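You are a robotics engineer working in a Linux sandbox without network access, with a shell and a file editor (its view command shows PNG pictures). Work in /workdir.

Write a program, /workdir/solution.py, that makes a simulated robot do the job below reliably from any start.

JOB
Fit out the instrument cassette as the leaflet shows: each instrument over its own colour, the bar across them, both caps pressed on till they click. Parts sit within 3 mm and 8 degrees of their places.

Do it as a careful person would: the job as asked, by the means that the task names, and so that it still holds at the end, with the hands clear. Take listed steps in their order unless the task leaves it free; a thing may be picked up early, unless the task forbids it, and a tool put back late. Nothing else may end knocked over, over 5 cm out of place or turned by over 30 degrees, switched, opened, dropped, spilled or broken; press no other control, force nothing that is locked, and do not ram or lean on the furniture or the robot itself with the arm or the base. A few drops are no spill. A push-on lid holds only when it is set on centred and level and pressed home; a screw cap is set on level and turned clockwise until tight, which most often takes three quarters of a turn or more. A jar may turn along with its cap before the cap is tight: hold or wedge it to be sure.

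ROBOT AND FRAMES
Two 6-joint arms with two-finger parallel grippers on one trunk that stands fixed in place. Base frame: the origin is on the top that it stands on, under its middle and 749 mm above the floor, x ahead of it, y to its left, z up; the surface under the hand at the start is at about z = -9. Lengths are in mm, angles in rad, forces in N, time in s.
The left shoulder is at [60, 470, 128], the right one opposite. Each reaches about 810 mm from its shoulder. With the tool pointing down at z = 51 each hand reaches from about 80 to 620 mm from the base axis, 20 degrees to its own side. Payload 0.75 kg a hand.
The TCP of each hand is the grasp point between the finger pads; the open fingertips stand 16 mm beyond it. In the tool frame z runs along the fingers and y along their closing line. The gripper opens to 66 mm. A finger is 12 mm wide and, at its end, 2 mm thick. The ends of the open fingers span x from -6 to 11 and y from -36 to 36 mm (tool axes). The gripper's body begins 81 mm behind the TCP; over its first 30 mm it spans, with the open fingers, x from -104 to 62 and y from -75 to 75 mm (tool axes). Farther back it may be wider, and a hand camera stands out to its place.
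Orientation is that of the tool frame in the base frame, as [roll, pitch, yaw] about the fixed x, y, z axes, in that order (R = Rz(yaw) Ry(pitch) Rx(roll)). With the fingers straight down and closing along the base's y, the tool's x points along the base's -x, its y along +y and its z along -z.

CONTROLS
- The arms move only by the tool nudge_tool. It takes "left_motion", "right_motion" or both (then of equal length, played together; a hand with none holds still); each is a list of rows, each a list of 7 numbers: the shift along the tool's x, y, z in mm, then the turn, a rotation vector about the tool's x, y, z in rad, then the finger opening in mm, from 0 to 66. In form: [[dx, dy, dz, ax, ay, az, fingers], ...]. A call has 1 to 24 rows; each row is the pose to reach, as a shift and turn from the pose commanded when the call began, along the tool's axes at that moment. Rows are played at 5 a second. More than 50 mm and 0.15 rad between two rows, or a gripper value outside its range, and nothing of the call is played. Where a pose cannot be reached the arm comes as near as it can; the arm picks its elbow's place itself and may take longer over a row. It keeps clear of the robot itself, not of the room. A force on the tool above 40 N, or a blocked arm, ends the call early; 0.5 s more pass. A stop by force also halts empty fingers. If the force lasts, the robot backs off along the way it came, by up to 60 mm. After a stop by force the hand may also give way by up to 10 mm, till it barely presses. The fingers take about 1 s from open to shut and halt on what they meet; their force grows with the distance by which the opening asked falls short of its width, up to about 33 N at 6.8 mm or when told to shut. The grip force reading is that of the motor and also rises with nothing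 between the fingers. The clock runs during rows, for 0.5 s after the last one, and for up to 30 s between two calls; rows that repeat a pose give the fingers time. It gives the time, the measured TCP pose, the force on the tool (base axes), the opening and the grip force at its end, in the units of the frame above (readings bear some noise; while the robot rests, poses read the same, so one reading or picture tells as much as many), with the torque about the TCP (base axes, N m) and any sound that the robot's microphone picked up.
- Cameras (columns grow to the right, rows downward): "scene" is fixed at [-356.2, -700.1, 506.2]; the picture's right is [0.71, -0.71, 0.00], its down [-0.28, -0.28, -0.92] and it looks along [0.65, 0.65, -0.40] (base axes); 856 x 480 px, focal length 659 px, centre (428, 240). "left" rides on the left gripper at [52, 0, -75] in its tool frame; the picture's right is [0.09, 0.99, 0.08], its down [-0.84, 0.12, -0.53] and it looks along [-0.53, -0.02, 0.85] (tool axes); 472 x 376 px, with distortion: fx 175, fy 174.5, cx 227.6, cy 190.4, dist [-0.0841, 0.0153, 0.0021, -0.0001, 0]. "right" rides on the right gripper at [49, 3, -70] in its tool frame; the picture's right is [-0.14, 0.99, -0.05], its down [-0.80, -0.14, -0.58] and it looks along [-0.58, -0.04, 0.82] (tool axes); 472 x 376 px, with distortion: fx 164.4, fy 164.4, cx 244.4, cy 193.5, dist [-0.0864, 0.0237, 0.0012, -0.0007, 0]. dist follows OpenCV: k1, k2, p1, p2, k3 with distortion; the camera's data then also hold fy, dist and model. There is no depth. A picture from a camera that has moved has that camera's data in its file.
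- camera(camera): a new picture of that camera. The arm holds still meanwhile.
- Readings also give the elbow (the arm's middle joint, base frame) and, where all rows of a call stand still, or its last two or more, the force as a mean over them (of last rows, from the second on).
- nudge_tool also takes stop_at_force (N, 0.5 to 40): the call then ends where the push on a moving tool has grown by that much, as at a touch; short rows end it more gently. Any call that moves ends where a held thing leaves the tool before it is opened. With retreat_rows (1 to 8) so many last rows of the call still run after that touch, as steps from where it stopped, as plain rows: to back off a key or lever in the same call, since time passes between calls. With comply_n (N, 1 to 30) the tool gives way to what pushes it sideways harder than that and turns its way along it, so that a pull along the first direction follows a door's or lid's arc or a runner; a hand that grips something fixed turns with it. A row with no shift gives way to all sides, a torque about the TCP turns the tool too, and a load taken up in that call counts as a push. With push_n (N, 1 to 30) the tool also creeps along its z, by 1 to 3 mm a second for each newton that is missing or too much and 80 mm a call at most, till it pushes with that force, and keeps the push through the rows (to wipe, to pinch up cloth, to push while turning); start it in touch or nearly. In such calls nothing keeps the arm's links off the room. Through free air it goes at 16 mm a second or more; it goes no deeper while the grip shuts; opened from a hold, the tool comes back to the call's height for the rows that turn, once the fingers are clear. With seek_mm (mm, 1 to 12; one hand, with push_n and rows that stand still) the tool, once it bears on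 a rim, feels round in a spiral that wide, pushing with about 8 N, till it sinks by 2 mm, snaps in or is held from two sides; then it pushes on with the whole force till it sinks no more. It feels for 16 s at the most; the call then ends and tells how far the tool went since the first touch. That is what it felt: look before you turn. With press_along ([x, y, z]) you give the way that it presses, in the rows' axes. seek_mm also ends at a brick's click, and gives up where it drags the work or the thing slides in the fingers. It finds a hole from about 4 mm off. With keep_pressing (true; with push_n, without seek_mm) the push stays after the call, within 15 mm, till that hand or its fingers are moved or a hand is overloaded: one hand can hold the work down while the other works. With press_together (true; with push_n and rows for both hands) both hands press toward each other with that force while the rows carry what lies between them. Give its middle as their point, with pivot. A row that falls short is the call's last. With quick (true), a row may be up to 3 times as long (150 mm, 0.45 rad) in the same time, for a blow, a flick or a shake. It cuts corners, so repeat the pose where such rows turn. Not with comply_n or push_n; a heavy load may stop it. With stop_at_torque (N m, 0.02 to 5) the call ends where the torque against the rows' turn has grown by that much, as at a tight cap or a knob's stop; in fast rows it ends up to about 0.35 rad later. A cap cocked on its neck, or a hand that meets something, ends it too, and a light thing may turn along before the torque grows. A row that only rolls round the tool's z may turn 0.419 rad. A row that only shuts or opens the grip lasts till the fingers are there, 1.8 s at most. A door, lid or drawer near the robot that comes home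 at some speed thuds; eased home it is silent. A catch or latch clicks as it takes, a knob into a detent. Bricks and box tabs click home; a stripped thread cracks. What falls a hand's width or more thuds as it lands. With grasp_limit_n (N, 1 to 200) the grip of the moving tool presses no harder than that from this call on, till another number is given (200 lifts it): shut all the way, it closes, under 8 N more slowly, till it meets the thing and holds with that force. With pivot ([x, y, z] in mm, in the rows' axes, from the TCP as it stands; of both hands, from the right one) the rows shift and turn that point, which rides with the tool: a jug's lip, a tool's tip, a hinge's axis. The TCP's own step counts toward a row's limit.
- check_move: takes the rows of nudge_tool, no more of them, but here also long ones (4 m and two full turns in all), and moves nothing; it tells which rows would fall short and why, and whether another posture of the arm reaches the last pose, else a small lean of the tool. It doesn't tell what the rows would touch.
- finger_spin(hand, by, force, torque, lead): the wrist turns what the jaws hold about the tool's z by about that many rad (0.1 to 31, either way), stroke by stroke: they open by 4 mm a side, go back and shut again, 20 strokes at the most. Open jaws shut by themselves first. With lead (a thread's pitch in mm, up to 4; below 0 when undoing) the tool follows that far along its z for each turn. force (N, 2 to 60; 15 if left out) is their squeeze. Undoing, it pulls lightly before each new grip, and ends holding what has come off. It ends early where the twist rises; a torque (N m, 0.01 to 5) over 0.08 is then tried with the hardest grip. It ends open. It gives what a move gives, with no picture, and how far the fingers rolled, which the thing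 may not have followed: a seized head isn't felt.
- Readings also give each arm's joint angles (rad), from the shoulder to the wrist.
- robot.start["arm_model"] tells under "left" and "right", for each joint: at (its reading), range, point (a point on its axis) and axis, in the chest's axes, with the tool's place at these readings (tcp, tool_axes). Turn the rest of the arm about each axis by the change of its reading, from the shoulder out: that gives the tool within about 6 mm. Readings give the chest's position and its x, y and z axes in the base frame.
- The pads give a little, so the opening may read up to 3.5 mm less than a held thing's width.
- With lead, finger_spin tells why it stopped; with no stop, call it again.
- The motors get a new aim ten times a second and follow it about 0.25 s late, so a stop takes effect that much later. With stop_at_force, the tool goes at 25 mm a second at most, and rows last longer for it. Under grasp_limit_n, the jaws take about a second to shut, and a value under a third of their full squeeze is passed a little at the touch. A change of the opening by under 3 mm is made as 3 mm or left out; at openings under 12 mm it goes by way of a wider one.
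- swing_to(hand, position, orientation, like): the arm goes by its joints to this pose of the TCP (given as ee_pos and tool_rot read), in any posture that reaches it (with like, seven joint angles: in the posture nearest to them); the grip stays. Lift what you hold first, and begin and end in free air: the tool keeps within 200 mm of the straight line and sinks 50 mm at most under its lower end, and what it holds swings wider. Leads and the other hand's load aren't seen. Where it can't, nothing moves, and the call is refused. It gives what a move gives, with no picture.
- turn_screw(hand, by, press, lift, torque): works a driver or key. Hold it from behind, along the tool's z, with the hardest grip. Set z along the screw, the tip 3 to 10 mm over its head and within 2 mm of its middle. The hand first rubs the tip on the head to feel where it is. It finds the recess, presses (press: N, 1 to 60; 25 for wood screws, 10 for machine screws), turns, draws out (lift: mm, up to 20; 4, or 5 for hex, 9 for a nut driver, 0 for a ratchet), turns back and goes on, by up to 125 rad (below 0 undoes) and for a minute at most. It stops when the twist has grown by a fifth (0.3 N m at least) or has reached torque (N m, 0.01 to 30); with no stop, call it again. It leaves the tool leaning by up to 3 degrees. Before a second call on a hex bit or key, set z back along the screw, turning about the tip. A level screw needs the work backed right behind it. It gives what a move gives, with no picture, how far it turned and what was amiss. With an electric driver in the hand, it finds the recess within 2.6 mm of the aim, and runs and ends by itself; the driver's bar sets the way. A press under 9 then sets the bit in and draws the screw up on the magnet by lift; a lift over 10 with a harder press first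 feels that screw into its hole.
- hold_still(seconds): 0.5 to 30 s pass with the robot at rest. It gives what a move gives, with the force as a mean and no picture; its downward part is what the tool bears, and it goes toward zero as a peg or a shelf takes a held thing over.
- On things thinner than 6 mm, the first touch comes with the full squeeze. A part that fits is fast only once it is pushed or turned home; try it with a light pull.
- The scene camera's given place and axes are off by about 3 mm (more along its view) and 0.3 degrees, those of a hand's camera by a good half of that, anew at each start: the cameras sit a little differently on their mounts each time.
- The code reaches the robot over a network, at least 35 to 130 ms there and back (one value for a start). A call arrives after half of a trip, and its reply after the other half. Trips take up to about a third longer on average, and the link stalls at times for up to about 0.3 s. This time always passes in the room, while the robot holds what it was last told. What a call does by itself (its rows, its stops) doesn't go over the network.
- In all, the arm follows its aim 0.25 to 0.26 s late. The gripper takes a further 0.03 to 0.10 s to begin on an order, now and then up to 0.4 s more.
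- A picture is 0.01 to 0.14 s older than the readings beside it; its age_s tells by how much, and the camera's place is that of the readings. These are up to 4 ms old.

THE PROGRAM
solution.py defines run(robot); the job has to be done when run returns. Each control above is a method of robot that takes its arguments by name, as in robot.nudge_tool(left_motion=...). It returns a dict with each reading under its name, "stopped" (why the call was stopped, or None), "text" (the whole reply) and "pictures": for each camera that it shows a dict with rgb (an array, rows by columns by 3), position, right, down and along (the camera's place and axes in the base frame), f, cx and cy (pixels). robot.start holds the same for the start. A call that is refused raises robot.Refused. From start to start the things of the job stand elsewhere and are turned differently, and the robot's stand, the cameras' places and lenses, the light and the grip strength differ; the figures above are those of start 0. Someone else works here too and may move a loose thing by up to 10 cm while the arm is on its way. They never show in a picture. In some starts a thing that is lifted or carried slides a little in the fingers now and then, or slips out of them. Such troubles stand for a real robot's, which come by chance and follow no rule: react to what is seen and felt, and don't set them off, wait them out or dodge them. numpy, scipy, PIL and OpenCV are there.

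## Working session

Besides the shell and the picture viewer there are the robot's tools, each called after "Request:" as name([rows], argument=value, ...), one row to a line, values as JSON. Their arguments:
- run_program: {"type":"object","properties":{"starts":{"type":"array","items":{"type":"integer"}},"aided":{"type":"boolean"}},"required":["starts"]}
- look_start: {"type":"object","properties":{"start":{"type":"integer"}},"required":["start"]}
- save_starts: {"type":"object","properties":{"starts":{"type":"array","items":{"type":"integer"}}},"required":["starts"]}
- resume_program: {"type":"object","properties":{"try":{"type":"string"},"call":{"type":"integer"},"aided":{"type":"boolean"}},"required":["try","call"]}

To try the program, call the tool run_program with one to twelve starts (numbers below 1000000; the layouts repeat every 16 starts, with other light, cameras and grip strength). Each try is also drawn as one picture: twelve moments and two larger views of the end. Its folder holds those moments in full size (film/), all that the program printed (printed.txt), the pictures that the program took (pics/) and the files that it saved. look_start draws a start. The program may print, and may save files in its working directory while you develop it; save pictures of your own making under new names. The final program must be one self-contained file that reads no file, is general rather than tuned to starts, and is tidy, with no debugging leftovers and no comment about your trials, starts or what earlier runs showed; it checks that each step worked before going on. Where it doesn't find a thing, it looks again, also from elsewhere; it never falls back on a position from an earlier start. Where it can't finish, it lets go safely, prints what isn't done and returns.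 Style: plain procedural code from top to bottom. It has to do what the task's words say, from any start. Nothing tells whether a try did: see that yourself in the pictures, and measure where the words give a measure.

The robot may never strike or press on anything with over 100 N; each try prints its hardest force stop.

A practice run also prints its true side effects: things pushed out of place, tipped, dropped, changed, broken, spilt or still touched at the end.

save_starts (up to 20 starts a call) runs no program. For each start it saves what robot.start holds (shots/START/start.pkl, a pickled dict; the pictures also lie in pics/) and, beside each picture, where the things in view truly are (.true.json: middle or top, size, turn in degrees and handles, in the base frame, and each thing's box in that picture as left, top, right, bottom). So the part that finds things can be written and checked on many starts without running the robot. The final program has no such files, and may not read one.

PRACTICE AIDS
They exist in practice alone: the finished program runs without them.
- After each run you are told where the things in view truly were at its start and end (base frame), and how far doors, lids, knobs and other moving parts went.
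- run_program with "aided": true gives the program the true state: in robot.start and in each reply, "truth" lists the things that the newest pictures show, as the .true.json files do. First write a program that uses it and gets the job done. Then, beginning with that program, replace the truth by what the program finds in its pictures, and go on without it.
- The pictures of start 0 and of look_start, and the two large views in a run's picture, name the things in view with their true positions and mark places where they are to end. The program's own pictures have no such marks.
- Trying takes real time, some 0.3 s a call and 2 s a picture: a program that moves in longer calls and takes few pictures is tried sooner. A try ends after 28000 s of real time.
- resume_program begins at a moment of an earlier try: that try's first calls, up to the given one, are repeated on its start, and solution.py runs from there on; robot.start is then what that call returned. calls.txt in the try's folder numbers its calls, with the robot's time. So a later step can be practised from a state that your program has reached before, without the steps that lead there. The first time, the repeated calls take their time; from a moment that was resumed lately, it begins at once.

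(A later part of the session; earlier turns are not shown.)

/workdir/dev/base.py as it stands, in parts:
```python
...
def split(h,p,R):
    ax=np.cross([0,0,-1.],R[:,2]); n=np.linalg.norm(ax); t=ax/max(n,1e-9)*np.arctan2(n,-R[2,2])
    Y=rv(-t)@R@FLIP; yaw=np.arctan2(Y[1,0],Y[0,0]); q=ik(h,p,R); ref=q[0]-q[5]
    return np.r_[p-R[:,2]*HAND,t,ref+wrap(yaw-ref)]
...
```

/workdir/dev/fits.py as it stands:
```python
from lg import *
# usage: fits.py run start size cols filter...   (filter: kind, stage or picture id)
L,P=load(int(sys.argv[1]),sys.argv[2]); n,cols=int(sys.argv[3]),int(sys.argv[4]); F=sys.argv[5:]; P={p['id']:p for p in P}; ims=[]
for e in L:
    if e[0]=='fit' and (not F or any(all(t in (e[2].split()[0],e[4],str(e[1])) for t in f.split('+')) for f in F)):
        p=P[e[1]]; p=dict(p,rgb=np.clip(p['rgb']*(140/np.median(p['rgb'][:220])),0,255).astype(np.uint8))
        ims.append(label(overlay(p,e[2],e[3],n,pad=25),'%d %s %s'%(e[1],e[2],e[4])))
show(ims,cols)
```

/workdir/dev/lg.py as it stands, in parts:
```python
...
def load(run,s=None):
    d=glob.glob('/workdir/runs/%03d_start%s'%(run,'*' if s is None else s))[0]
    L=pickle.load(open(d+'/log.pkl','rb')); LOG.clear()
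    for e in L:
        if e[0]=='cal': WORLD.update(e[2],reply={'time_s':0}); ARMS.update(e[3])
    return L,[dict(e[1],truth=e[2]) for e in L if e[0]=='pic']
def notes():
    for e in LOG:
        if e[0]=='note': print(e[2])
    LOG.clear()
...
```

```bash
cd /workdir; cat > dev/n.sh <<'E'
# n.sh run start from-regex to-regex [drop-regex]
sed -n "/$3/,/$4/p" /workdir/runs/$(printf %03d $1)_start$2/notes.txt | sed -E 's/\(array.*\]\), ([0-9]+)\) \[np.int64\(([0-9]+)\)\]/n\2/; s/ +/ /g; s/\[ /[/g; s/ \]/]/g' | grep -Ev "${5:-^$}" | cut -c1-160
E
sh dev/n.sh 14 3 "==== bar" cpu "both|spot"; echo; sh dev/n.sh 14 3 "==== red" SETBACK "both" | head -9; echo;  sh dev/n.sh 14 6 "==== comb" "==== red" "both|spot|over" | tail -16
```

```text
726 ==== bar
730 over 164 [14.15 0.33 0.1] 0.54
730 plan right 1.71 [-50.71 0. 19.62] [0.17 0. -0.99] [-0.99 0. -0.17]
733 settle 1 [0.02 -1.18 0.56]
733 near 165 [1.01 -0.59 -4.23] -4.18 0.62
734 settle 1 [-0.54 -1.14 -1.08]
736 settle 3 [0.01 -1.02 2.35]
738 grip 14.6 15.51 32.3 [0.51 0.81 -2.27]
740 held 166 [-0.31 0.15 -0.8 -3.08 16.63 0.84 0.26] 0.51
744 cassette 167 n91 [0.03 0.25 0.37] [0.92 2.85 -0.17]
744 held 167 [-0.35 -0.37 -0.03 -0.23 12.36 0.94 0.07] 0.5
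750 settle 8 [-0.09 -0.98 -0.96 0.04 -0.98 -1.77]
750 cassette 168 n89 [0.05 -0.25 -0.33] [0.1 -0.66 0.08]
750 held 168 [0.04 0.06 0. 0.07 0.77 3.67 -0.19] 0.49
757 settle 8 [-0.13 0.52 0.03 0.52 0.49 1.02]
757 cassette 169 n86 [0.04 -0.33 0.07] [0.6 0.41 0.19]
757 held 169 [0.37 -0.17 0.06 -0.1 23.61 4.14 -0.15] 0.57
758 lower 18.8 [0.48 -1.15 20.17] [7.1 12.3 -3.5] None
760 lower -2 [3.21 -1.53 12.27] [5.5 9.1 18.3] None
766 cassette 170 n134 [-0.13 0.35 -0.3] [0.59 -0.67 0.17]
766 check 170 [-0.56 0.47 3.39 8.27 59.68 -24.87 -0.1] 0.34
766 ==== cap
766 refused left hand would fall short: row 5, 6 (row 5: joint 6 at its end (1 is at the shoulder); short by 11.0 mm and 0.698 rad; another posture of the arm r
766 refused left hand would fall short: row 5, 6 (row 5: joint 6 at its end (1 is at the shoulder); short by 12.0 mm and 0.733 rad; another posture of the arm r
775 over 171 [-0.03 0.01 0.07] 0.92
775 plan left 0.34 [0. 0. 20.] [0. 0. -1.] [-1. 0. 0.]
778 settle 1 [0.64 0.19 0.46]
778 near 172 [-0.09 -0.01 -0.1] -0.05 0.91
780 settle 2 [0.87 0.21 -0.61]
782 settle 3 [-0.85 0.57 -0.45]
784 grip 18.4 19.27 33.3 [-0.61 0.93 0.45]
786 held 173 [-0.03 0.42 0.18 0.12 0.69 0. -0.11] 0.11
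793 cassette 174 n66 [0.16 -0.04 -0.15] [-0.77 1.16 -0.21]
793 held 174 [1.32 -0.54 0.07 0.04 0.13 -0. -0.26] 0.18
795 settle 2 [-0.33 -1.14 -0.71 -0.38 -1.14 -0.72]
795 cassette 175 n67 [-0.11 0.08 0.17] [-0.35 -1.53 -0.07]
795 held 175 [0.3 0.27 0.03 0.05 0.11 -0. -0.18] 0.11
801 settle 8 [-1.59 1.48 0.23 -1.51 1.48 0.18]
801 cassette 176 n62 [0.06 0. -0.23] [-1.23 1.22 -0.07]
801 held 176 [0.49 0.4 0.02 0.04 0.01 0. -0.08] 0.22
802 lower 7.24 [-0.5 0.6 11.6] [-2.2 1.6 11.1] None
804 lower -2 [0.28 0.66 9.74] [-4.9 4.2 23.2] None
805 press -6 [-0.42 0.53 4.12] [-2.4 3.9 19.4] 
806 press -10 [0.06 1.28 3.33] [-4. 6. 25.3] 
808 press -14 [0.58 1.15 1.53] [-4.3 5.9 29.4] 
810 press -18 [1.87 2.51 0.94] [-5.2 7.6 29.8] 
811 press -22 [3.16 2.68 -5.33] [-2. 3.8 25.] 
818 cassette 177 n82 [1.99 1.5 0.27] [0.83 -1.15 -5.55]
818 check 177 [-0.23 -0.87 2.69 1.81 5.53 -3.33 0.05] 0.73
818 ==== cap
818 refused left hand would fall short: row 5, 6 (row 5: joint 6 at its end (1 is at the shoulder); short by 4.0 mm and 0.576 rad; another posture of the arm re
822 over 178 [-0.26 -0.15 -0.] 0.92
822 refused left hand would fall short: row 3, 4, 5, 6 (row 3: joint 6 at its end (1 is at the shoulder); short by 5.0 mm and 2.374 rad; another posture of the 
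822 plan left 1.46 [-2.59 4.49 20.79] [0.16 -0.28 -0.95] [-0.47 0.82 -0.32]
829 settle 1 [-1.16 2.27 -2.67]
829 near 179 [0.05 0.1 -0.16] -0.16 0.92
831 settle 2 [0.78 -0.4 -1.4]
833 settle 3 [0.41 -0.55 2.73]
835 grip 18. 19.27 33.2 [-2.13 -0.52 -3.6]
837 held 180 [-0.97 -0.68 -0.07 0.33 -0.47 -0. 0.04] 0.05
840 cassette 181 n129 [-0.29 0.1 0.14] [-2.34 1.23 -1.25]
840 held 181 [-0.56 0.38 0.04 0. 0.39 -0. -0.48] 0.84
847 settle 8 [0.36 -1.12 3.77 0.4 -1.05 3.88]
847 cassette 182 n122 [0.08 -0.1 0.2] [0.03 -0.17 -1.1]
847 held 182 [-0.05 0.24 -0.01 0.03 -0.03 -0. 0.05] 0.77
853 settle 8 [0.86 -1.76 6.72 0.91 -1.68 6.98]
853 cassette 183 n117 [0.36 -0.2 0.15] [0.08 0.26 -0.13]
853 held 183 [-1.8 0.27 -0.06 0. -0.18 -0. 0.21] 0.88
854 lower 7.24 [2.18 -0.76 17.16] [1.7 0.4 28.9] None
856 lower -2 [3.03 -2.49 6.96] [2.4 -1.4 26.8] None
856 press -6 [3.12 -2.52 4.15] [-2.5 4.4 27.3] 
858 press -10 [0.88 -2.33 -5.87] [5.3 -10.8 26.4] 
859 press -14 [1. -2.49 -5.97] [-3.6 5.5 29.8] 
859 press -18 [1.76 -3.01 -6.76] [1.2 -4.1 33.2] 
860 press -22 [1.88 -2.03 -18.06] [3.3 -3.3 29.4] 
867 cassette 184 n134 [-0.55 0.3 -0.7] [0.56 -0.48 2.12]
867 check 184 [0.88 -1.81 0.81 -4.07 20. 5.93 -0.] 0.39
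872 cpu 43.38

226 ==== red
233 spot red 0.97@318,377
233 way red [0.49 10.49]
233 over 50 [-0.01 -0.33 -0.38] 0.98
233 plan left 1.59 [18.71 0. 17.62] [-0.17 0. -0.99] [-0.99 0. 0.17]
236 settle 1 [1.08 -0.45 0.32]
236 near 51 [0.4 -0.05 1.55] 13.62 0.97
238 settle 1 [1.19 -0.5 1.26]
240 settle 3 [2.48 -1.59 8.42]

205 grip 12. 12.91 31.4 [-0.2 0.19 0.69]
208 held 45 [1.16 0.03 -0.18 -2.1 -1.08 2.22 -0.3] 0.76
208 travel [-38.62 13.07]
215 cassette 46 n100 [0.5 0.52 -0.43] [0.8 -1.31 -1.03]
215 held 46 [-0.01 -0.01 -0.11 -0.11 -4.43 0.46 -0.26] 0.77
218 settle 2 [-0.42 -0.51 -0.79 -1.12 -0.48 -0.22]
218 cassette 47 n102 [-0.24 -0.01 0.48] [1.6 1.38 0.13]
218 held 47 [0.04 0.06 -0.08 -0.18 1.79 -0.82 -0.25] 0.77
225 settle 8 [0.01 -1.21 -0.01 -0.05 -1.2 0.79]
225 cassette 48 n98 [0.04 -0.18 -0.21] [-0.23 0.73 0.59]
225 held 48 [-0.33 0.34 -0.13 -0.78 12.24 1.75 0.15] 0.69
227 lower 1.85 [0.81 0.56 5.72] [2.9 4.2 11.6] None
228 lower -2 [-1.57 0.98 5.66] [-9.9 -20.1 5.] None
234 cassette 49 n233 [0.03 0.13 -0.23] [-0.46 -0.5 -0.17]
234 check 49 [1.85 0. 5.35 46.39 -110.24 -10.67 0.61] 0.82
234 ==== red
```

```bash
cd /workdir/dev; rm -f ../v/a.png; python3 fits.py 14 3 280 6 red+near bar cap+held cap+check
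```

```text
(no output)
```

View /workdir/v/a.png

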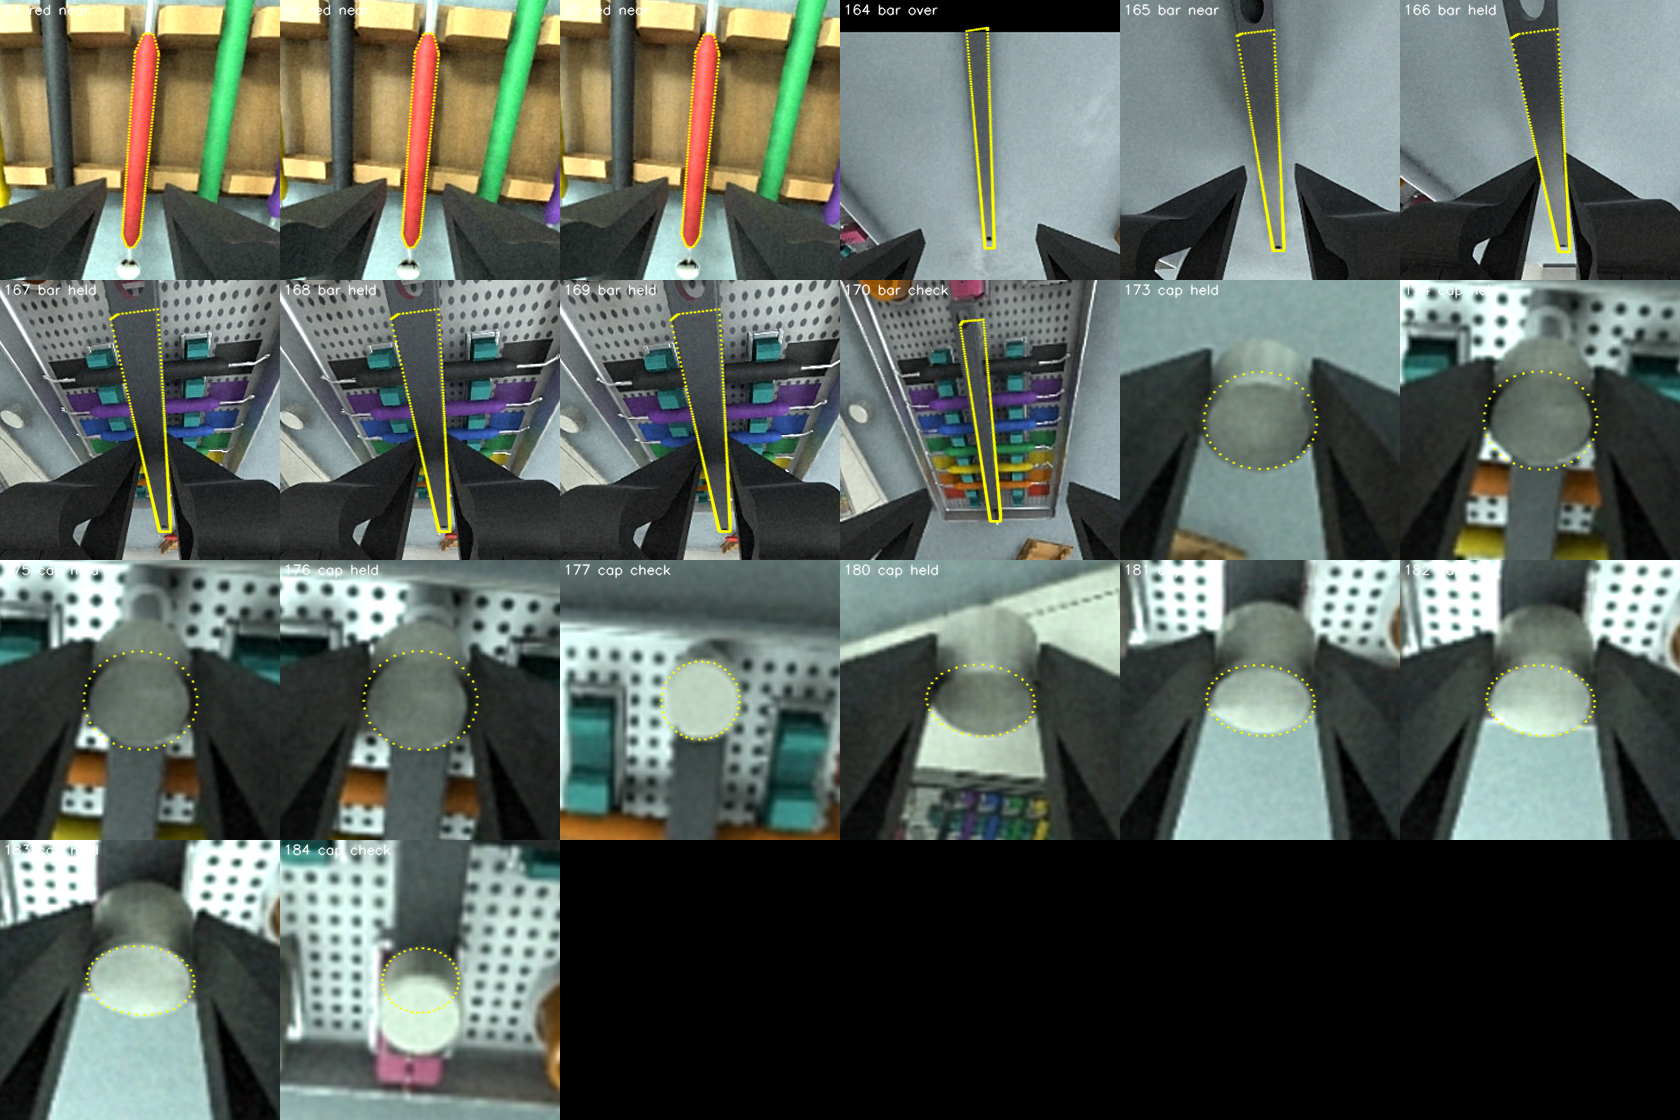

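```bash
cd /workdir/dev; cat > d4.py <<'E'
from lg import *
import re
for s in sys.argv[2:]:
    L,P=load(int(sys.argv[1]),s)
    for e in L:
        if e[0]=='move':
            x=[l for l in e[4]['text'].split('\n') if not re.match('(left|right|chest|time)',l)]
            if x: print(s,e[4]['time_s'],[l[:110] for l in x],[k for k in e[4] if not re.match('(left|right|chest|time|stopped|text|truth)',k)])
E
python3 d4.py 14 3 6;  sh n.sh 14 6 "==== bar" cpu "both|spot|settle|refused|cassette" | head -36; for s in 3 6; do grep -E "====|lower -2|check" ../runs/014_start$s/notes.txt | sed -E 's/ +/ /g; s/^[0-9]+ //; s/None//; s/==== /\n/' | tr '\n' ' ' | sed -E 's/  ([a-z])/\n\1/g' | cut -c1-150 | paste - - | head -14 | tail -13; done
```

```text
3 241.6 ['stops so far: 1, the hardest at 50 N', 'stopped in row 1 (left hand): the force on the tool passed its limit at 50 N (the readings are from after the '] ['stops so far']
3 243.6 ['stops so far: 1, the hardest at 50 N'] ['stops so far']
3 245.3 ['stops so far: 1, the hardest at 50 N'] ['stops so far']
3 247.2 ['stops so far: 1, the hardest at 50 N'] ['stops so far']
3 251.9 ['stops so far: 1, the hardest at 50 N'] ['stops so far']
3 257.4 ['stops so far: 1, the hardest at 50 N'] ['stops so far']
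3 261.3 ['stops so far: 1, the hardest at 50 N'] ['stops so far']
3 263.6 ['stops so far: 1, the hardest at 50 N'] ['stops so far']
3 268.6 ['stops so far: 1, the hardest at 50 N'] ['stops so far']
3 270.9 ['stops so far: 1, the hardest at 50 N'] ['stops so far']
3 272.9 ['stops so far: 1, the hardest at 50 N'] ['stops so far']
3 274.9 ['stops so far: 1, the hardest at 50 N'] ['stops so far']
3 281.1 ['stops so far: 1, the hardest at 50 N'] ['stops so far']
3 283.5 ['stops so far: 1, the hardest at 50 N'] ['stops so far']
3 286.0 ['stops so far: 1, the hardest at 50 N'] ['stops so far']
3 291.0 ['stops so far: 1, the hardest at 50 N'] ['stops so far']
3 293.2 ['stops so far: 1, the hardest at 50 N'] ['stops so far']
3 295.1 ['stops so far: 1, the hardest at 50 N'] ['stops so far']
3 296.9 ['stops so far: 1, the hardest at 50 N'] ['stops so far']
3 304.6 ['stops so far: 1, the hardest at 50 N'] ['stops so far']
3 306.5 ['stops so far: 1, the hardest at 50 N'] ['stops so far']
3 307.9 ['stops so far: 1, the hardest at 50 N'] ['stops so far']
3 308.9 ['stops so far: 1, the hardest at 50 N'] ['stops so far']
3 309.9 ['stops so far: 1, the hardest at 50 N'] ['stops so far']
3 310.7 ['stops so far: 1, the hardest at 50 N'] ['stops so far']
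3 311.7 ['stops so far: 2, the hardest at 50 N', 'stopped in row 1 (left hand): the force on the tool passed its limit at 44 N (the readings are from after the '] ['stops so far']
3 313.0 ['stops so far: 2, the hardest at 50 N'] ['stops so far']
3 314.8 ['stops so far: 2, the hardest at 50 N'] ['stops so far']
3 316.6 ['stops so far: 2, the hardest at 50 N'] ['stops so far']
3 321.4 ['stops so far: 2, the hardest at 50 N'] ['stops so far']
3 326.9 ['stops so far: 2, the hardest at 50 N'] ['stops so far']
3 330.9 ['stops so far: 2, the hardest at 50 N'] ['stops so far']
3 333.3 ['stops so far: 2, the hardest at 50 N'] ['stops so far']
3 338.4 ['stops so far: 2, the hardest at 50 N'] ['stops so far']
3 340.6 ['stops so far: 2, the hardest at 50 N'] ['stops so far']
3 342.6 ['stops so far: 2, the hardest at 50 N'] ['stops so far']
3 344.7 ['stops so far: 2, the hardest at 50 N'] ['stops so far']
3 350.9 ['stops so far: 2, the hardest at 50 N'] ['stops so far']
3 353.3 ['stops so far: 2, the hardest at 50 N'] ['stops so far']
3 355.8 ['stops so far: 2, the hardest at 50 N'] ['stops so far']
3 360.8 ['stops so far: 2, the hardest at 50 N'] ['stops so far']
3 363.0 ['stops so far: 2, the hardest at 50 N'] ['stops so far']
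3 364.8 ['stops so far: 2, the hardest at 50 N'] ['stops so far']
3 366.7 ['stops so far: 2, the hardest at 50 N'] ['stops so far']
3 374.4 ['stops so far: 2, the hardest at 50 N'] ['stops so far']
3 376.3 ['stops so far: 2, the hardest at 50 N'] ['stops so far']
3 377.7 ['stops so far: 2, the hardest at 50 N'] ['stops so far']
3 378.7 ['stops so far: 2, the hardest at 50 N'] ['stops so far']
3 379.7 ['stops so far: 2, the hardest at 50 N'] ['stops so far']
3 380.5 ['stops so far: 2, the hardest at 50 N'] ['stops so far']
3 381.8 ['stops so far: 3, the hardest at 50 N', 'stopped in row 2 (left hand): the force on the tool passed its limit at 43 N (the readings are from after the '] ['stops so far']
3 383.1 ['stops so far: 3, the hardest at 50 N'] ['stops so far']
3 384.9 ['stops so far: 3, the hardest at 50 N'] ['stops so far']
3 386.7 ['stops so far: 3, the hardest at 50 N'] ['stops so far']
3 391.5 ['stops so far: 3, the hardest at 50 N'] ['stops so far']
3 396.9 ['stops so far: 3, the hardest at 50 N'] ['stops so far']
3 400.9 ['stops so far: 3, the hardest at 50 N'] ['stops so far']
3 403.3 ['stops so far: 3, the hardest at 50 N'] ['stops so far']
3 408.3 ['stops so far: 3, the hardest at 50 N'] ['stops so far']
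3 410.6 ['stops so far: 3, the hardest at 50 N'] ['stops so far']
3 412.6 ['stops so far: 3, the hardest at 50 N'] ['stops so far']
3 414.6 ['stops so far: 3, the hardest at 50 N'] ['stops so far']
3 420.9 ['stops so far: 3, the hardest at 50 N'] ['stops so far']
3 423.1 ['stops so far: 3, the hardest at 50 N'] ['stops so far']
3 425.3 ['stops so far: 3, the hardest at 50 N'] ['stops so far']
3 430.4 ['stops so far: 3, the hardest at 50 N'] ['stops so far']
3 432.6 ['stops so far: 3, the hardest at 50 N'] ['stops so far']
3 434.4 ['stops so far: 3, the hardest at 50 N'] ['stops so far']
3 436.3 ['stops so far: 3, the hardest at 50 N'] ['stops so far']
3 444.4 ['stops so far: 3, the hardest at 50 N'] ['stops so far']
3 446.5 ['stops so far: 3, the hardest at 50 N'] ['stops so far']
3 447.8 ['stops so far: 3, the hardest at 50 N'] ['stops so far']
3 449.0 ['stops so far: 3, the hardest at 50 N'] ['stops so far']
3 450.0 ['stops so far: 3, the hardest at 50 N'] ['stops so far']
3 450.7 ['stops so far: 3, the hardest at 50 N'] ['stops so far']
3 452.1 ['stops so far: 3, the hardest at 50 N'] ['stops so far']
3 454.1 ['stops so far: 3, the hardest at 50 N'] ['stops so far']
3 457.7 ['stops so far: 3, the hardest at 50 N'] ['stops so far']
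3 458.9 ['stops so far: 3, the hardest at 50 N'] ['stops so far']
3 459.6 ['stops so far: 3, the hardest at 50 N'] ['stops so far']
3 460.5 ['stops so far: 3, the hardest at 50 N'] ['stops so far']
3 461.5 ['stops so far: 3, the hardest at 50 N'] ['stops so far']
3 462.2 ['stops so far: 3, the hardest at 50 N'] ['stops so far']
3 463.6 ['stops so far: 3, the hardest at 50 N'] ['stops so far']
3 466.0 ['stops so far: 3, the hardest at 50 N'] ['stops so far']
3 467.6 ['stops so far: 3, the hardest at 50 N'] ['stops so far']
3 470.5 ['stops so far: 3, the hardest at 50 N'] ['stops so far']
3 472.3 ['stops so far: 3, the hardest at 50 N'] ['stops so far']
3 473.7 ['stops so far: 3, the hardest at 50 N'] ['stops so far']
3 474.7 ['stops so far: 3, the hardest at 50 N'] ['stops so far']
3 475.7 ['stops so far: 3, the hardest at 50 N'] ['stops so far']
3 476.5 ['stops so far: 3, the hardest at 50 N'] ['stops so far']
3 477.2 ['stops so far: 3, the hardest at 50 N'] ['stops so far']
3 478.6 ['stops so far: 3, the hardest at 50 N'] ['stops so far']
3 480.6 ['stops so far: 3, the hardest at 50 N'] ['stops so far']
3 486.0 ['stops so far: 3, the hardest at 50 N'] ['stops so far']
3 487.2 ['stops so far: 3, the hardest at 50 N'] ['stops so far']
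3 488.3 ['stops so far: 3, the hardest at 50 N'] ['stops so far']
3 489.1 ['stops so far: 3, the hardest at 50 N'] ['stops so far']
3 489.9 ['stops so far: 3, the hardest at 50 N'] ['stops so far']
3 490.7 ['stops so far: 3, the hardest at 50 N'] ['stops so far']
3 491.5 ['stops so far: 3, the hardest at 50 N'] ['stops so far']
3 492.2 ['stops so far: 3, the hardest at 50 N'] ['stops so far']
3 493.0 ['stops so far: 3, the hardest at 50 N'] ['stops so far']
3 493.8 ['stops so far: 3, the hardest at 50 N'] ['stops so far']
3 494.9 ['stops so far: 3, the hardest at 50 N'] ['stops so far']
3 495.7 ['stops so far: 3, the hardest at 50 N'] ['stops so far']
3 497.1 ['stops so far: 3, the hardest at 50 N'] ['stops so far']
3 499.4 ['stops so far: 3, the hardest at 50 N'] ['stops so far']
3 501.0 ['stops so far: 3, the hardest at 50 N'] ['stops so far']
3 506.7 ['stops so far: 3, the hardest at 50 N'] ['stops so far']
3 508.4 ['stops so far: 3, the hardest at 50 N'] ['stops so far']
3 509.8 ['stops so far: 3, the hardest at 50 N'] ['stops so far']
3 510.9 ['stops so far: 3, the hardest at 50 N'] ['stops so far']
3 512.0 ['stops so far: 3, the hardest at 50 N'] ['stops so far']
3 513.6 ['stops so far: 3, the hardest at 50 N'] ['stops so far']
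3 515.8 ['stops so far: 3, the hardest at 50 N'] ['stops so far']
3 519.1 ['stops so far: 3, the hardest at 50 N'] ['stops so far']
3 520.2 ['stops so far: 3, the hardest at 50 N'] ['stops so far']
3 521.2 ['stops so far: 3, the hardest at 50 N'] ['stops so far']
3 522.0 ['stops so far: 3, the hardest at 50 N'] ['stops so far']
3 522.7 ['stops so far: 3, the hardest at 50 N'] ['stops so far']
3 523.5 ['stops so far: 3, the hardest at 50 N'] ['stops so far']
3 524.4 ['stops so far: 3, the hardest at 50 N'] ['stops so far']
3 525.1 ['stops so far: 3, the hardest at 50 N'] ['stops so far']
3 526.3 ['stops so far: 3, the hardest at 50 N'] ['stops so far']
3 527.0 ['stops so far: 3, the hardest at 50 N'] ['stops so far']
3 528.4 ['stops so far: 3, the hardest at 50 N'] ['stops so far']
3 530.8 ['stops so far: 3, the hardest at 50 N'] ['stops so far']
3 532.4 ['stops so far: 3, the hardest at 50 N'] ['stops so far']
3 536.4 ['stops so far: 3, the hardest at 50 N'] ['stops so far']
3 538.2 ['stops so far: 3, the hardest at 50 N'] ['stops so far']
3 539.6 ['stops so far: 3, the hardest at 50 N'] ['stops so far']
3 540.7 ['stops so far: 3, the hardest at 50 N'] ['stops so far']
3 541.6 ['stops so far: 3, the hardest at 50 N'] ['stops so far']
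3 543.0 ['stops so far: 3, the hardest at 50 N'] ['stops so far']
3 545.0 ['stops so far: 3, the hardest at 50 N'] ['stops so far']
3 548.8 ['stops so far: 3, the hardest at 50 N'] ['stops so far']
3 550.0 ['stops so far: 3, the hardest at 50 N'] ['stops so far']
3 551.2 ['stops so far: 3, the hardest at 50 N'] ['stops so far']
3 552.0 ['stops so far: 3, the hardest at 50 N'] ['stops so far']
3 552.9 ['stops so far: 3, the hardest at 50 N'] ['stops so far']
3 553.7 ['stops so far: 3, the hardest at 50 N'] ['stops so far']
3 554.4 ['stops so far: 3, the hardest at 50 N'] ['stops so far']
3 555.2 ['stops so far: 3, the hardest at 50 N'] ['stops so far']
3 555.9 ['stops so far: 3, the hardest at 50 N'] ['stops so far']
3 556.7 ['stops so far: 3, the hardest at 50 N'] ['stops so far']
3 558.5 ['stops so far: 3, the hardest at 50 N'] ['stops so far']
3 559.2 ['stops so far: 3, the hardest at 50 N'] ['stops so far']
3 560.6 ['stops so far: 3, the hardest at 50 N'] ['stops so far']
3 563.0 ['stops so far: 3, the hardest at 50 N'] ['stops so far']
3 564.5 ['stops so far: 3, the hardest at 50 N'] ['stops so far']
3 568.2 ['stops so far: 3, the hardest at 50 N'] ['stops so far']
3 570.0 ['stops so far: 3, the hardest at 50 N'] ['stops so far']
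3 571.4 ['stops so far: 3, the hardest at 50 N'] ['stops so far']
3 572.4 ['stops so far: 3, the hardest at 50 N'] ['stops so far']
3 573.4 ['stops so far: 3, the hardest at 50 N'] ['stops so far']
3 575.0 ['stops so far: 3, the hardest at 50 N'] ['stops so far']
3 576.9 ['stops so far: 3, the hardest at 50 N'] ['stops so far']
3 580.8 ['stops so far: 3, the hardest at 50 N'] ['stops so far']
3 582.0 ['stops so far: 3, the hardest at 50 N'] ['stops so far']
3 582.7 ['stops so far: 3, the hardest at 50 N'] ['stops so far']
3 583.7 ['stops so far: 3, the hardest at 50 N'] ['stops so far']
3 584.5 ['stops so far: 3, the hardest at 50 N'] ['stops so far']
3 585.3 ['stops so far: 3, the hardest at 50 N'] ['stops so far']
3 586.1 ['stops so far: 3, the hardest at 50 N'] ['stops so far']
3 586.9 ['stops so far: 3, the hardest at 50 N'] ['stops so far']
3 587.6 ['stops so far: 3, the hardest at 50 N'] ['stops so far']
3 588.4 ['stops so far: 3, the hardest at 50 N'] ['stops so far']
3 589.2 ['stops so far: 3, the hardest at 50 N'] ['stops so far']
3 590.8 ['stops so far: 3, the hardest at 50 N'] ['stops so far']
3 591.6 ['stops so far: 3, the hardest at 50 N'] ['stops so far']
3 593.0 ['stops so far: 3, the hardest at 50 N'] ['stops so far']
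3 595.6 ['stops so far: 3, the hardest at 50 N'] ['stops so far']
3 597.1 ['stops so far: 3, the hardest at 50 N'] ['stops so far']
3 600.7 ['stops so far: 3, the hardest at 50 N'] ['stops so far']
3 602.9 ['stops so far: 3, the hardest at 50 N'] ['stops so far']
3 604.3 ['stops so far: 3, the hardest at 50 N'] ['stops so far']
3 605.4 ['stops so far: 3, the hardest at 50 N'] ['stops so far']
3 606.4 ['stops so far: 3, the hardest at 50 N'] ['stops so far']
3 607.1 ['stops so far: 3, the hardest at 50 N'] ['stops so far']
3 607.9 ['stops so far: 3, the hardest at 50 N'] ['stops so far']
3 609.5 ['stops so far: 3, the hardest at 50 N'] ['stops so far']
3 611.4 ['stops so far: 3, the hardest at 50 N'] ['stops so far']
3 614.5 ['stops so far: 3, the hardest at 50 N'] ['stops so far']
3 616.0 ['stops so far: 3, the hardest at 50 N'] ['stops so far']
3 616.8 ['stops so far: 3, the hardest at 50 N'] ['stops so far']
3 618.0 ['stops so far: 3, the hardest at 50 N'] ['stops so far']
3 618.8 ['stops so far: 3, the hardest at 50 N'] ['stops so far']
3 619.6 ['stops so far: 3, the hardest at 50 N'] ['stops so far']
3 620.3 ['stops so far: 3, the hardest at 50 N'] ['stops so far']
3 621.1 ['stops so far: 3, the hardest at 50 N'] ['stops so far']
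3 621.9 ['stops so far: 3, the hardest at 50 N'] ['stops so far']
3 622.6 ['stops so far: 3, the hardest at 50 N'] ['stops so far']
3 623.5 ['stops so far: 3, the hardest at 50 N'] ['stops so far']
3 624.4 ['stops so far: 3, the hardest at 50 N'] ['stops so far']
3 625.4 ['stops so far: 3, the hardest at 50 N'] ['stops so far']
3 626.7 ['stops so far: 3, the hardest at 50 N'] ['stops so far']
3 629.1 ['stops so far: 3, the hardest at 50 N'] ['stops so far']
3 630.7 ['stops so far: 3, the hardest at 50 N'] ['stops so far']
3 634.0 ['stops so far: 3, the hardest at 50 N'] ['stops so far']
3 634.7 ['stops so far: 3, the hardest at 50 N'] ['stops so far']
3 637.9 ['stops so far: 3, the hardest at 50 N'] ['stops so far']
3 639.0 ['stops so far: 3, the hardest at 50 N'] ['stops so far']
3 640.4 ['stops so far: 3, the hardest at 50 N'] ['stops so far']
3 641.3 ['stops so far: 3, the hardest at 50 N'] ['stops so far']
3 642.1 ['stops so far: 3, the hardest at 50 N'] ['stops so far']
3 643.1 ['stops so far: 3, the hardest at 50 N'] ['stops so far']
3 643.9 ['stops so far: 3, the hardest at 50 N'] ['stops so far']
3 644.6 ['stops so far: 3, the hardest at 50 N'] ['stops so far']
3 646.2 ['stops so far: 3, the hardest at 50 N'] ['stops so far']
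3 648.3 ['stops so far: 3, the hardest at 50 N'] ['stops so far']
3 650.8 ['stops so far: 3, the hardest at 50 N'] ['stops so far']
3 652.3 ['stops so far: 3, the hardest at 50 N'] ['stops so far']
3 653.1 ['stops so far: 3, the hardest at 50 N'] ['stops so far']
3 653.9 ['stops so far: 3, the hardest at 50 N'] ['stops so far']
3 654.6 ['stops so far: 3, the hardest at 50 N'] ['stops so far']
3 655.4 ['stops so far: 3, the hardest at 50 N'] ['stops so far']
3 656.3 ['stops so far: 3, the hardest at 50 N'] ['stops so far']
3 657.2 ['stops so far: 3, the hardest at 50 N'] ['stops so far']
3 658.4 ['stops so far: 3, the hardest at 50 N'] ['stops so far']
3 659.8 ['stops so far: 3, the hardest at 50 N'] ['stops so far']
3 662.1 ['stops so far: 3, the hardest at 50 N'] ['stops so far']
< truncated lines 224-235 >
...]
3 683.5 ['stops so far: 3, the hardest at 50 N'] ['stops so far']
3 684.4 ['stops so far: 3, the hardest at 50 N'] ['stops so far']
3 685.2 ['stops so far: 3, the hardest at 50 N'] ['stops so far']
3 685.9 ['stops so far: 3, the hardest at 50 N'] ['stops so far']
3 686.7 ['stops so far: 3, the hardest at 50 N'] ['stops so far']
3 687.5 ['stops so far: 3, the hardest at 50 N'] ['stops so far']
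3 688.2 ['stops so far: 3, the hardest at 50 N'] ['stops so far']
3 689.0 ['stops so far: 3, the hardest at 50 N'] ['stops so far']
3 689.8 ['stops so far: 3, the hardest at 50 N'] ['stops so far']
3 691.3 ['stops so far: 3, the hardest at 50 N'] ['stops so far']
3 692.3 ['stops so far: 3, the hardest at 50 N'] ['stops so far']
3 693.6 ['stops so far: 3, the hardest at 50 N'] ['stops so far']
3 696.0 ['stops so far: 3, the hardest at 50 N'] ['stops so far']
3 697.0 ['stops so far: 3, the hardest at 50 N'] ['stops so far']
3 703.0 ['stops so far: 3, the hardest at 50 N'] ['stops so far']
3 704.9 ['stops so far: 3, the hardest at 50 N'] ['stops so far']
3 706.2 ['stops so far: 3, the hardest at 50 N'] ['stops so far']
3 707.3 ['stops so far: 3, the hardest at 50 N'] ['stops so far']
3 708.2 ['stops so far: 3, the hardest at 50 N'] ['stops so far']
3 709.0 ['stops so far: 3, the hardest at 50 N'] ['stops so far']
3 710.6 ['stops so far: 3, the hardest at 50 N'] ['stops so far']
3 713.0 ['stops so far: 3, the hardest at 50 N'] ['stops so far']
3 715.6 ['stops so far: 3, the hardest at 50 N'] ['stops so far']
3 717.2 ['stops so far: 3, the hardest at 50 N'] ['stops so far']
3 718.3 ['stops so far: 3, the hardest at 50 N'] ['stops so far']
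3 719.8 ['stops so far: 3, the hardest at 50 N'] ['stops so far']
3 720.8 ['stops so far: 3, the hardest at 50 N'] ['stops so far']
3 722.1 ['stops so far: 3, the hardest at 50 N'] ['stops so far']
3 724.5 ['stops so far: 3, the hardest at 50 N'] ['stops so far']
3 725.9 ['stops so far: 3, the hardest at 50 N'] ['stops so far']
3 729.6 ['stops so far: 3, the hardest at 50 N'] ['stops so far']
3 731.8 ['stops so far: 3, the hardest at 50 N'] ['stops so far']
3 732.8 ['stops so far: 3, the hardest at 50 N'] ['stops so far']
3 733.9 ['stops so far: 3, the hardest at 50 N'] ['stops so far']
3 734.9 ['stops so far: 3, the hardest at 50 N'] ['stops so far']
3 735.6 ['stops so far: 3, the hardest at 50 N'] ['stops so far']
3 736.4 ['stops so far: 3, the hardest at 50 N'] ['stops so far']
3 738.0 ['stops so far: 3, the hardest at 50 N'] ['stops so far']
3 740.5 ['stops so far: 3, the hardest at 50 N'] ['stops so far']
3 744.0 ['stops so far: 3, the hardest at 50 N'] ['stops so far']
3 745.1 ['stops so far: 3, the hardest at 50 N'] ['stops so far']
3 746.0 ['stops so far: 3, the hardest at 50 N'] ['stops so far']
3 746.7 ['stops so far: 3, the hardest at 50 N'] ['stops so far']
3 747.5 ['stops so far: 3, the hardest at 50 N'] ['stops so far']
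3 748.3 ['stops so far: 3, the hardest at 50 N'] ['stops so far']
3 749.0 ['stops so far: 3, the hardest at 50 N'] ['stops so far']
3 749.8 ['stops so far: 3, the hardest at 50 N'] ['stops so far']
3 750.5 ['stops so far: 3, the hardest at 50 N'] ['stops so far']
3 751.7 ['stops so far: 3, the hardest at 50 N'] ['stops so far']
3 752.4 ['stops so far: 3, the hardest at 50 N'] ['stops so far']
3 753.2 ['stops so far: 3, the hardest at 50 N'] ['stops so far']
3 754.0 ['stops so far: 3, the hardest at 50 N'] ['stops so far']
3 754.7 ['stops so far: 3, the hardest at 50 N'] ['stops so far']
3 755.5 ['stops so far: 3, the hardest at 50 N'] ['stops so far']
3 756.3 ['stops so far: 3, the hardest at 50 N'] ['stops so far']
3 757.0 ['stops so far: 3, the hardest at 50 N'] ['stops so far']
3 758.1 ['stops so far: 3, the hardest at 50 N'] ['stops so far']
3 760.1 ['stops so far: 3, the hardest at 50 N'] ['stops so far']
3 761.5 ['stops so far: 3, the hardest at 50 N'] ['stops so far']
3 763.9 ['stops so far: 3, the hardest at 50 N'] ['stops so far']
3 765.5 ['stops so far: 3, the hardest at 50 N'] ['stops so far']
3 769.9 ['stops so far: 3, the hardest at 50 N'] ['stops so far']
3 770.7 ['stops so far: 3, the hardest at 50 N'] ['stops so far']
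3 775.0 ['stops so far: 3, the hardest at 50 N'] ['stops so far']
3 776.4 ['stops so far: 3, the hardest at 50 N'] ['stops so far']
3 777.8 ['stops so far: 3, the hardest at 50 N'] ['stops so far']
3 778.9 ['stops so far: 3, the hardest at 50 N'] ['stops so far']
3 779.7 ['stops so far: 3, the hardest at 50 N'] ['stops so far']
3 780.6 ['stops so far: 3, the hardest at 50 N'] ['stops so far']
3 781.4 ['stops so far: 3, the hardest at 50 N'] ['stops so far']
3 782.2 ['stops so far: 3, the hardest at 50 N'] ['stops so far']
3 783.7 ['stops so far: 3, the hardest at 50 N'] ['stops so far']
3 786.1 ['stops so far: 3, the hardest at 50 N'] ['stops so far']
3 791.8 ['stops so far: 3, the hardest at 50 N'] ['stops so far']
3 792.7 ['stops so far: 3, the hardest at 50 N'] ['stops so far']
3 793.9 ['stops so far: 3, the hardest at 50 N'] ['stops so far']
3 794.6 ['stops so far: 3, the hardest at 50 N'] ['stops so far']
3 795.7 ['stops so far: 3, the hardest at 50 N'] ['stops so far']
3 796.5 ['stops so far: 3, the hardest at 50 N'] ['stops so far']
3 797.3 ['stops so far: 3, the hardest at 50 N'] ['stops so far']
3 798.0 ['stops so far: 3, the hardest at 50 N'] ['stops so far']
3 798.8 ['stops so far: 3, the hardest at 50 N'] ['stops so far']
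3 799.6 ['stops so far: 3, the hardest at 50 N'] ['stops so far']
3 800.3 ['stops so far: 3, the hardest at 50 N'] ['stops so far']
3 801.1 ['stops so far: 3, the hardest at 50 N'] ['stops so far']
3 802.4 ['stops so far: 3, the hardest at 50 N'] ['stops so far']
3 803.6 ['stops so far: 3, the hardest at 50 N'] ['stops so far']
3 805.0 ['stops so far: 3, the hardest at 50 N'] ['stops so far']
3 806.4 ['stops so far: 3, the hardest at 50 N'] ['stops so far']
3 807.9 ['heard: snap', 'stops so far: 3, the hardest at 50 N'] ['heard', 'stops so far']
3 809.5 ['stops so far: 3, the hardest at 50 N'] ['stops so far']
3 811.3 ['stops so far: 3, the hardest at 50 N'] ['stops so far']
3 812.0 ['stops so far: 3, the hardest at 50 N'] ['stops so far']
3 812.8 ['stops so far: 3, the hardest at 50 N'] ['stops so far']
3 814.2 ['stops so far: 3, the hardest at 50 N'] ['stops so far']
3 816.6 ['stops so far: 3, the hardest at 50 N'] ['stops so far']
3 817.6 ['stops so far: 3, the hardest at 50 N'] ['stops so far']
3 821.7 ['stops so far: 3, the hardest at 50 N'] ['stops so far']
3 827.5 ['stops so far: 3, the hardest at 50 N'] ['stops so far']
3 828.6 ['stops so far: 3, the hardest at 50 N'] ['stops so far']
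3 829.9 ['stops so far: 3, the hardest at 50 N'] ['stops so far']
3 830.7 ['stops so far: 3, the hardest at 50 N'] ['stops so far']
3 831.9 ['stops so far: 3, the hardest at 50 N'] ['stops so far']
3 832.6 ['stops so far: 3, the hardest at 50 N'] ['stops so far']
3 833.4 ['stops so far: 3, the hardest at 50 N'] ['stops so far']
3 835.0 ['stops so far: 3, the hardest at 50 N'] ['stops so far']
3 837.3 ['stops so far: 3, the hardest at 50 N'] ['stops so far']
3 840.2 ['stops so far: 3, the hardest at 50 N'] ['stops so far']
3 841.4 ['stops so far: 3, the hardest at 50 N'] ['stops so far']
3 842.2 ['stops so far: 3, the hardest at 50 N'] ['stops so far']
3 843.0 ['stops so far: 3, the hardest at 50 N'] ['stops so far']
3 843.7 ['stops so far: 3, the hardest at 50 N'] ['stops so far']
3 844.5 ['stops so far: 3, the hardest at 50 N'] ['stops so far']
3 845.2 ['stops so far: 3, the hardest at 50 N'] ['stops so far']
3 846.0 ['stops so far: 3, the hardest at 50 N'] ['stops so far']
3 846.8 ['stops so far: 3, the hardest at 50 N'] ['stops so far']
3 847.7 ['stops so far: 3, the hardest at 50 N'] ['stops so far']
3 848.5 ['stops so far: 3, the hardest at 50 N'] ['stops so far']
3 849.3 ['stops so far: 3, the hardest at 50 N'] ['stops so far']
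3 850.1 ['stops so far: 3, the hardest at 50 N'] ['stops so far']
3 850.9 ['stops so far: 3, the hardest at 50 N'] ['stops so far']
3 851.6 ['stops so far: 3, the hardest at 50 N'] ['stops so far']
3 852.4 ['stops so far: 3, the hardest at 50 N'] ['stops so far']
3 853.2 ['stops so far: 3, the hardest at 50 N'] ['stops so far']
3 854.1 ['stops so far: 3, the hardest at 50 N'] ['stops so far']
3 855.7 ['stops so far: 3, the hardest at 50 N'] ['stops so far']
3 856.4 ['stops so far: 3, the hardest at 50 N'] ['stops so far']
3 857.8 ['stops so far: 3, the hardest at 50 N'] ['stops so far']
3 858.6 ['stops so far: 3, the hardest at 50 N'] ['stops so far']
3 859.3 ['stops so far: 3, the hardest at 50 N'] ['stops so far']
3 860.1 ['stops so far: 3, the hardest at 50 N'] ['stops so far']
3 860.9 ['stops so far: 3, the hardest at 50 N'] ['stops so far']
3 861.6 ['stops so far: 3, the hardest at 50 N'] ['stops so far']
3 863.4 ['stops so far: 3, the hardest at 50 N'] ['stops so far']
3 866.0 ['stops so far: 3, the hardest at 50 N'] ['stops so far']
3 866.9 ['stops so far: 3, the hardest at 50 N'] ['stops so far']
3 870.9 ['stops so far: 3, the hardest at 50 N'] ['stops so far']
3 871.6 ['stops so far: 3, the hardest at 50 N'] ['stops so far']
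6 738.0 ['heard: snap'] ['heard']
6 795.2 ['stops so far: 1, the hardest at 42 N', 'stopped in row 5 (left hand): the force on the tool passed its limit at 42 N (the readings are from after the '] ['stops so far']
6 796.6 ['stops so far: 1, the hardest at 42 N'] ['stops so far']
6 798.2 ['stops so far: 1, the hardest at 42 N'] ['stops so far']
6 801.6 ['stops so far: 1, the hardest at 42 N'] ['stops so far']
6 806.4 ['stops so far: 1, the hardest at 42 N'] ['stops so far']
6 811.9 ['stops so far: 1, the hardest at 42 N'] ['stops so far']
6 815.9 ['stops so far: 1, the hardest at 42 N'] ['stops so far']
6 818.3 ['stops so far: 1, the hardest at 42 N'] ['stops so far']
6 823.4 ['stops so far: 1, the hardest at 42 N'] ['stops so far']
6 825.7 ['stops so far: 1, the hardest at 42 N'] ['stops so far']
6 827.7 ['stops so far: 1, the hardest at 42 N'] ['stops so far']
6 829.8 ['stops so far: 1, the hardest at 42 N'] ['stops so far']
6 836.0 ['stops so far: 1, the hardest at 42 N'] ['stops so far']
6 838.3 ['stops so far: 1, the hardest at 42 N'] ['stops so far']
6 840.8 ['stops so far: 1, the hardest at 42 N'] ['stops so far']
6 845.9 ['stops so far: 1, the hardest at 42 N'] ['stops so far']
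6 848.1 ['stops so far: 1, the hardest at 42 N'] ['stops so far']
6 850.1 ['stops so far: 1, the hardest at 42 N'] ['stops so far']
6 852.0 ['stops so far: 1, the hardest at 42 N'] ['stops so far']
6 854.8 ['stops so far: 1, the hardest at 42 N'] ['stops so far']
6 855.5 ['stops so far: 1, the hardest at 42 N'] ['stops so far']
665 ==== bar
670 over 136 [43.14 0.15 0.51] 0.61
670 plan right 1.78 [-67.71 0. 19.62] [0.17 0. -0.99] [-0.99 0. -0.17]
673 near 137 [-1.83 -0.22 -2.42] -2.2 0.57
681 grip 13.8 14.85 32. [-1.52 -2.64 0.11]
683 held 138 [0.28 -0.08 -0.56 -3.21 19.01 -7.68 -0.07] 0.6
683 travel [-5.99 -2.49 9.42]
690 held 139 [0.96 -0.12 0.13 -0.11 13.11 5.35 -0.18] 0.56
693 held 140 [-0.33 -0.86 -0.08 -0.23 -11.3 -9.11 -0.12] 0.57
697 held 141 [0.35 0.09 0.22 0.01 6.74 3.55 -0.27] 0.63
698 lower 17.87 [1.13 -0.6 18.84] [6.6 8.5 8.9] None
700 lower -2 [3.09 -1.1 15.53] [7.4 10.2 21.] None
707 check 142 [-0.63 1.39 3.09 7.57 39.44 -18.44 0.13] 0.3
707 ==== cap
717 over 143 [-0.5 -0.79 0.16] 0.88
717 plan left 0.36 [0. 0. 20.] [0. 0. -1.] [-1. 0. 0.]
720 near 144 [-0.2 -0.06 0.44] 0.6 0.88
723 grip 17.5 18.44 31.8 [0.31 0.85 0.18]
726 held 145 [-0.63 0.93 0.09 0.33 0.14 -0. -0.05] 0.17
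728 held 146 [-0.13 -0.16 -0.01 -0.01 -0.04 0. 0.05] 0.04
729 held 147 [1.1 -0.39 0.03 -0.04 -0.03 0. -0.03] 0.07
736 held 148 [0.54 0.26 0.03 0.03 0.05 0. -0.1] 0.07
737 lower 6.8 [-0.49 0.34 5.73] [1.7 -3. 5.9] None
738 lower -2 [-0.81 0.3 1.2] [4. -2. 19.7] None
739 press -6 [-0.99 0.26 0.97] [0.8 -4.1 24.2] 
740 press -10 [-1.1 0.08 0.66] [-1.5 -1.7 25.7] 
741 press -14 [-1.57 -0.09 -0.12] [-3.3 1.9 28.1] 
743 press -18 [-2.37 -1.57 -0.36] [-7.5 5.9 29.] 
745 press -22 [-3.65 -3.49 -1.82] [-7.8 4.8 33.] 
751 check 149 [-0.46 0.28 2.85 1.79 -17.6 1.92 0.04] 0.89
751 ==== cap
758 over 150 [-0.53 -0.85 0.04] 0.92
758 plan left 0.51 [0. 2.71 20.62] [-0. -0.17 -0.99] [-0. -0.99 0.17]
762 near 151 [0.23 0.23 -0.12] -0.08 0.78
769 grip 18.4 18.44 33. [-0.81 0.1 0.97]
772 held 152 [-0.5 -0.09 0.42 -0.15 0.96 -0. -0.2] 0.51
comb lower -2 [ 0.47 0.34 -0.66] [-10.2 -17.5 3.9]	check 49 [ 0.03 -0.18 -0.4 18.54 1.14 -1.24 0.2 ] 0.95
red	red
red	orange lower -2 [ 0.44 -0.28 4.12] [ 3.8 -6.7 13.8]
check 107 [ 1.08 0.14 3.04 0.84 -22.4 10.67 -0.07] 0.95	yellow lower -2 [ 1.14 -0.5 3.19] [ 2.4 -2.9 12.7]
check 114 [ 1.47 -0.82 -0.91 0.03 -25.27 -2.52 -0.03] 0.89	green lower -2 [-0.16 0.42 3.55] [-2.1 2.2 10.2]
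check 121 [-0.13 -0.08 1.49 0.11 0.67 -7.99 -0.13] 0.71	blue lower -2 [-0.37 -0.43 0.51] [ 2.5 -4.6 6.8]
check 128 [-0.72 -0.6 -1.73 0.55 -7.13 -0.97 -0.03] 0.69	purple lower -2 [-0.01 -0.35 1.07] [ 0.2 -2.2 11.9]
check 135 [ 0.34 -0.51 -1.42 0.12 12.85 -5.97 0.03] 0.72	black lower -2 [ 0.09 -0.9 -0.41] [ 1.2 -2.6 6.2]
check 142 [ 0.06 -1.19 -0.48 -0.96 4.8 -3.26 0.26] 0.48	dispenser lower -2 [-0.25 -0.6 2.35] [ 0.1 0.4 12.6]
check 149 [ 1.14 -0.43 0.3 1.44 -17. 7.07 -0. ] 0.97	bur holder lower -2 [-1.05 0.01 1.28] [ 4.9 6.7 11.4]
check 156 [ -2.06 -0.65 2.47 -14.05 80.02 16.03 0.06] 0.74	pot lower -2 [ 0.28 -0.61 -0.43] [ 1.9 2.8 10. ]
check 163 [-1.68 2.11 5.11 47.9 -4.84 51.99 0.05] 0.88	bar lower -2 [ 3.21 -1.53 12.27] [ 5.5 9.1 18.3]
check 170 [ -0.56 0.47 3.39 8.27 59.68 -24.87 -0.1 ] 0.34	cap lower -2 [0.28 0.66 9.74] [-4.9 4.2 23.2]
comb lower -2 [-1.57 0.98 5.66] [ -9.9 -20.1 5. ]	check 49 [ 1.85 0. 5.35 46.39 -110.24 -10.67 0.61] 0.82
red lower -2 [-0.95 0.1 0.04] [-9.3 8.4 8.4]	check 56 [ -0.57 0.46 -1.09 -0.51 -14.29 -4.12 0.12] 0.89
orange lower -2 [ 0.3 -0.67 1.09] [-2.8 3.1 11.6]	check 63 [ 0.4 -0.57 -0.69 0.15 19.24 -1.44 0.02] 0.98
yellow lower -2 [-1.63 -0.03 1.04] [ 4.2 -6.5 14.4]	check 70 [ -1.56 -0.15 -1.76 0.3 -10.66 -8.99 -0.01] 0.95
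green lower -2 [-0.81 0.16 3.46] [-6.5 7.5 10.9]	check 77 [-1.24 0.65 0.65 -0.04 30.7 -8.51 0.03] 0.67
blue lower -2 [ 0.41 -0.25 3.84] [-11. 21.1 8.4]	check 84 [ 1.68 0.46 -0.26 1.37 41. -0.83 -0.07] 0.82
purple lower -2 [ 1.28 -0.78 3.83] [ 4.3 -5.8 14.2]	check 91 [ 0.67 -0.56 -0.51 0.27 42.8 -12.48 0.12] 0.75
black lower -2 [ 1.46 -1.07 4.2 ] [ 3.9 -5.3 10.4]	check 98 [ 1.48 -1.6 0.25 -1.09 39.45 -3.13 0.41] 0.44
dispenser	dispenser lower -2 [0.5 0.39 5.17] [ 1.9 4.4 20.1]
check 121 [ 1.53 -0.39 0.32 -0.73 -34.12 -8.12 -0. ] 0.97	bur holder lower -2 [ 0.26 0.35 -2.25] [-3.8 -5.7 5.2]
check 128 [-3.3 0.37 4.89 0.94 56.36 3.16 0.2 ] 0.9	pot lower -2 [-2.13 0.53 6.38] [-5.4 -6.8 8.2]
check 135 [ -2.02 -0.94 4.11 0.49 16.91 -28.66 0.04] 0.84	bar lower -2 [ 3.09 -1.1 15.53] [ 7.4 10.2 21. ]
check 142 [ -0.63 1.39 3.09 7.57 39.44 -18.44 0.13] 0.3	cap lower -2 [-0.81 0.3 1.2 ] [ 4. -2. 19.7]
```

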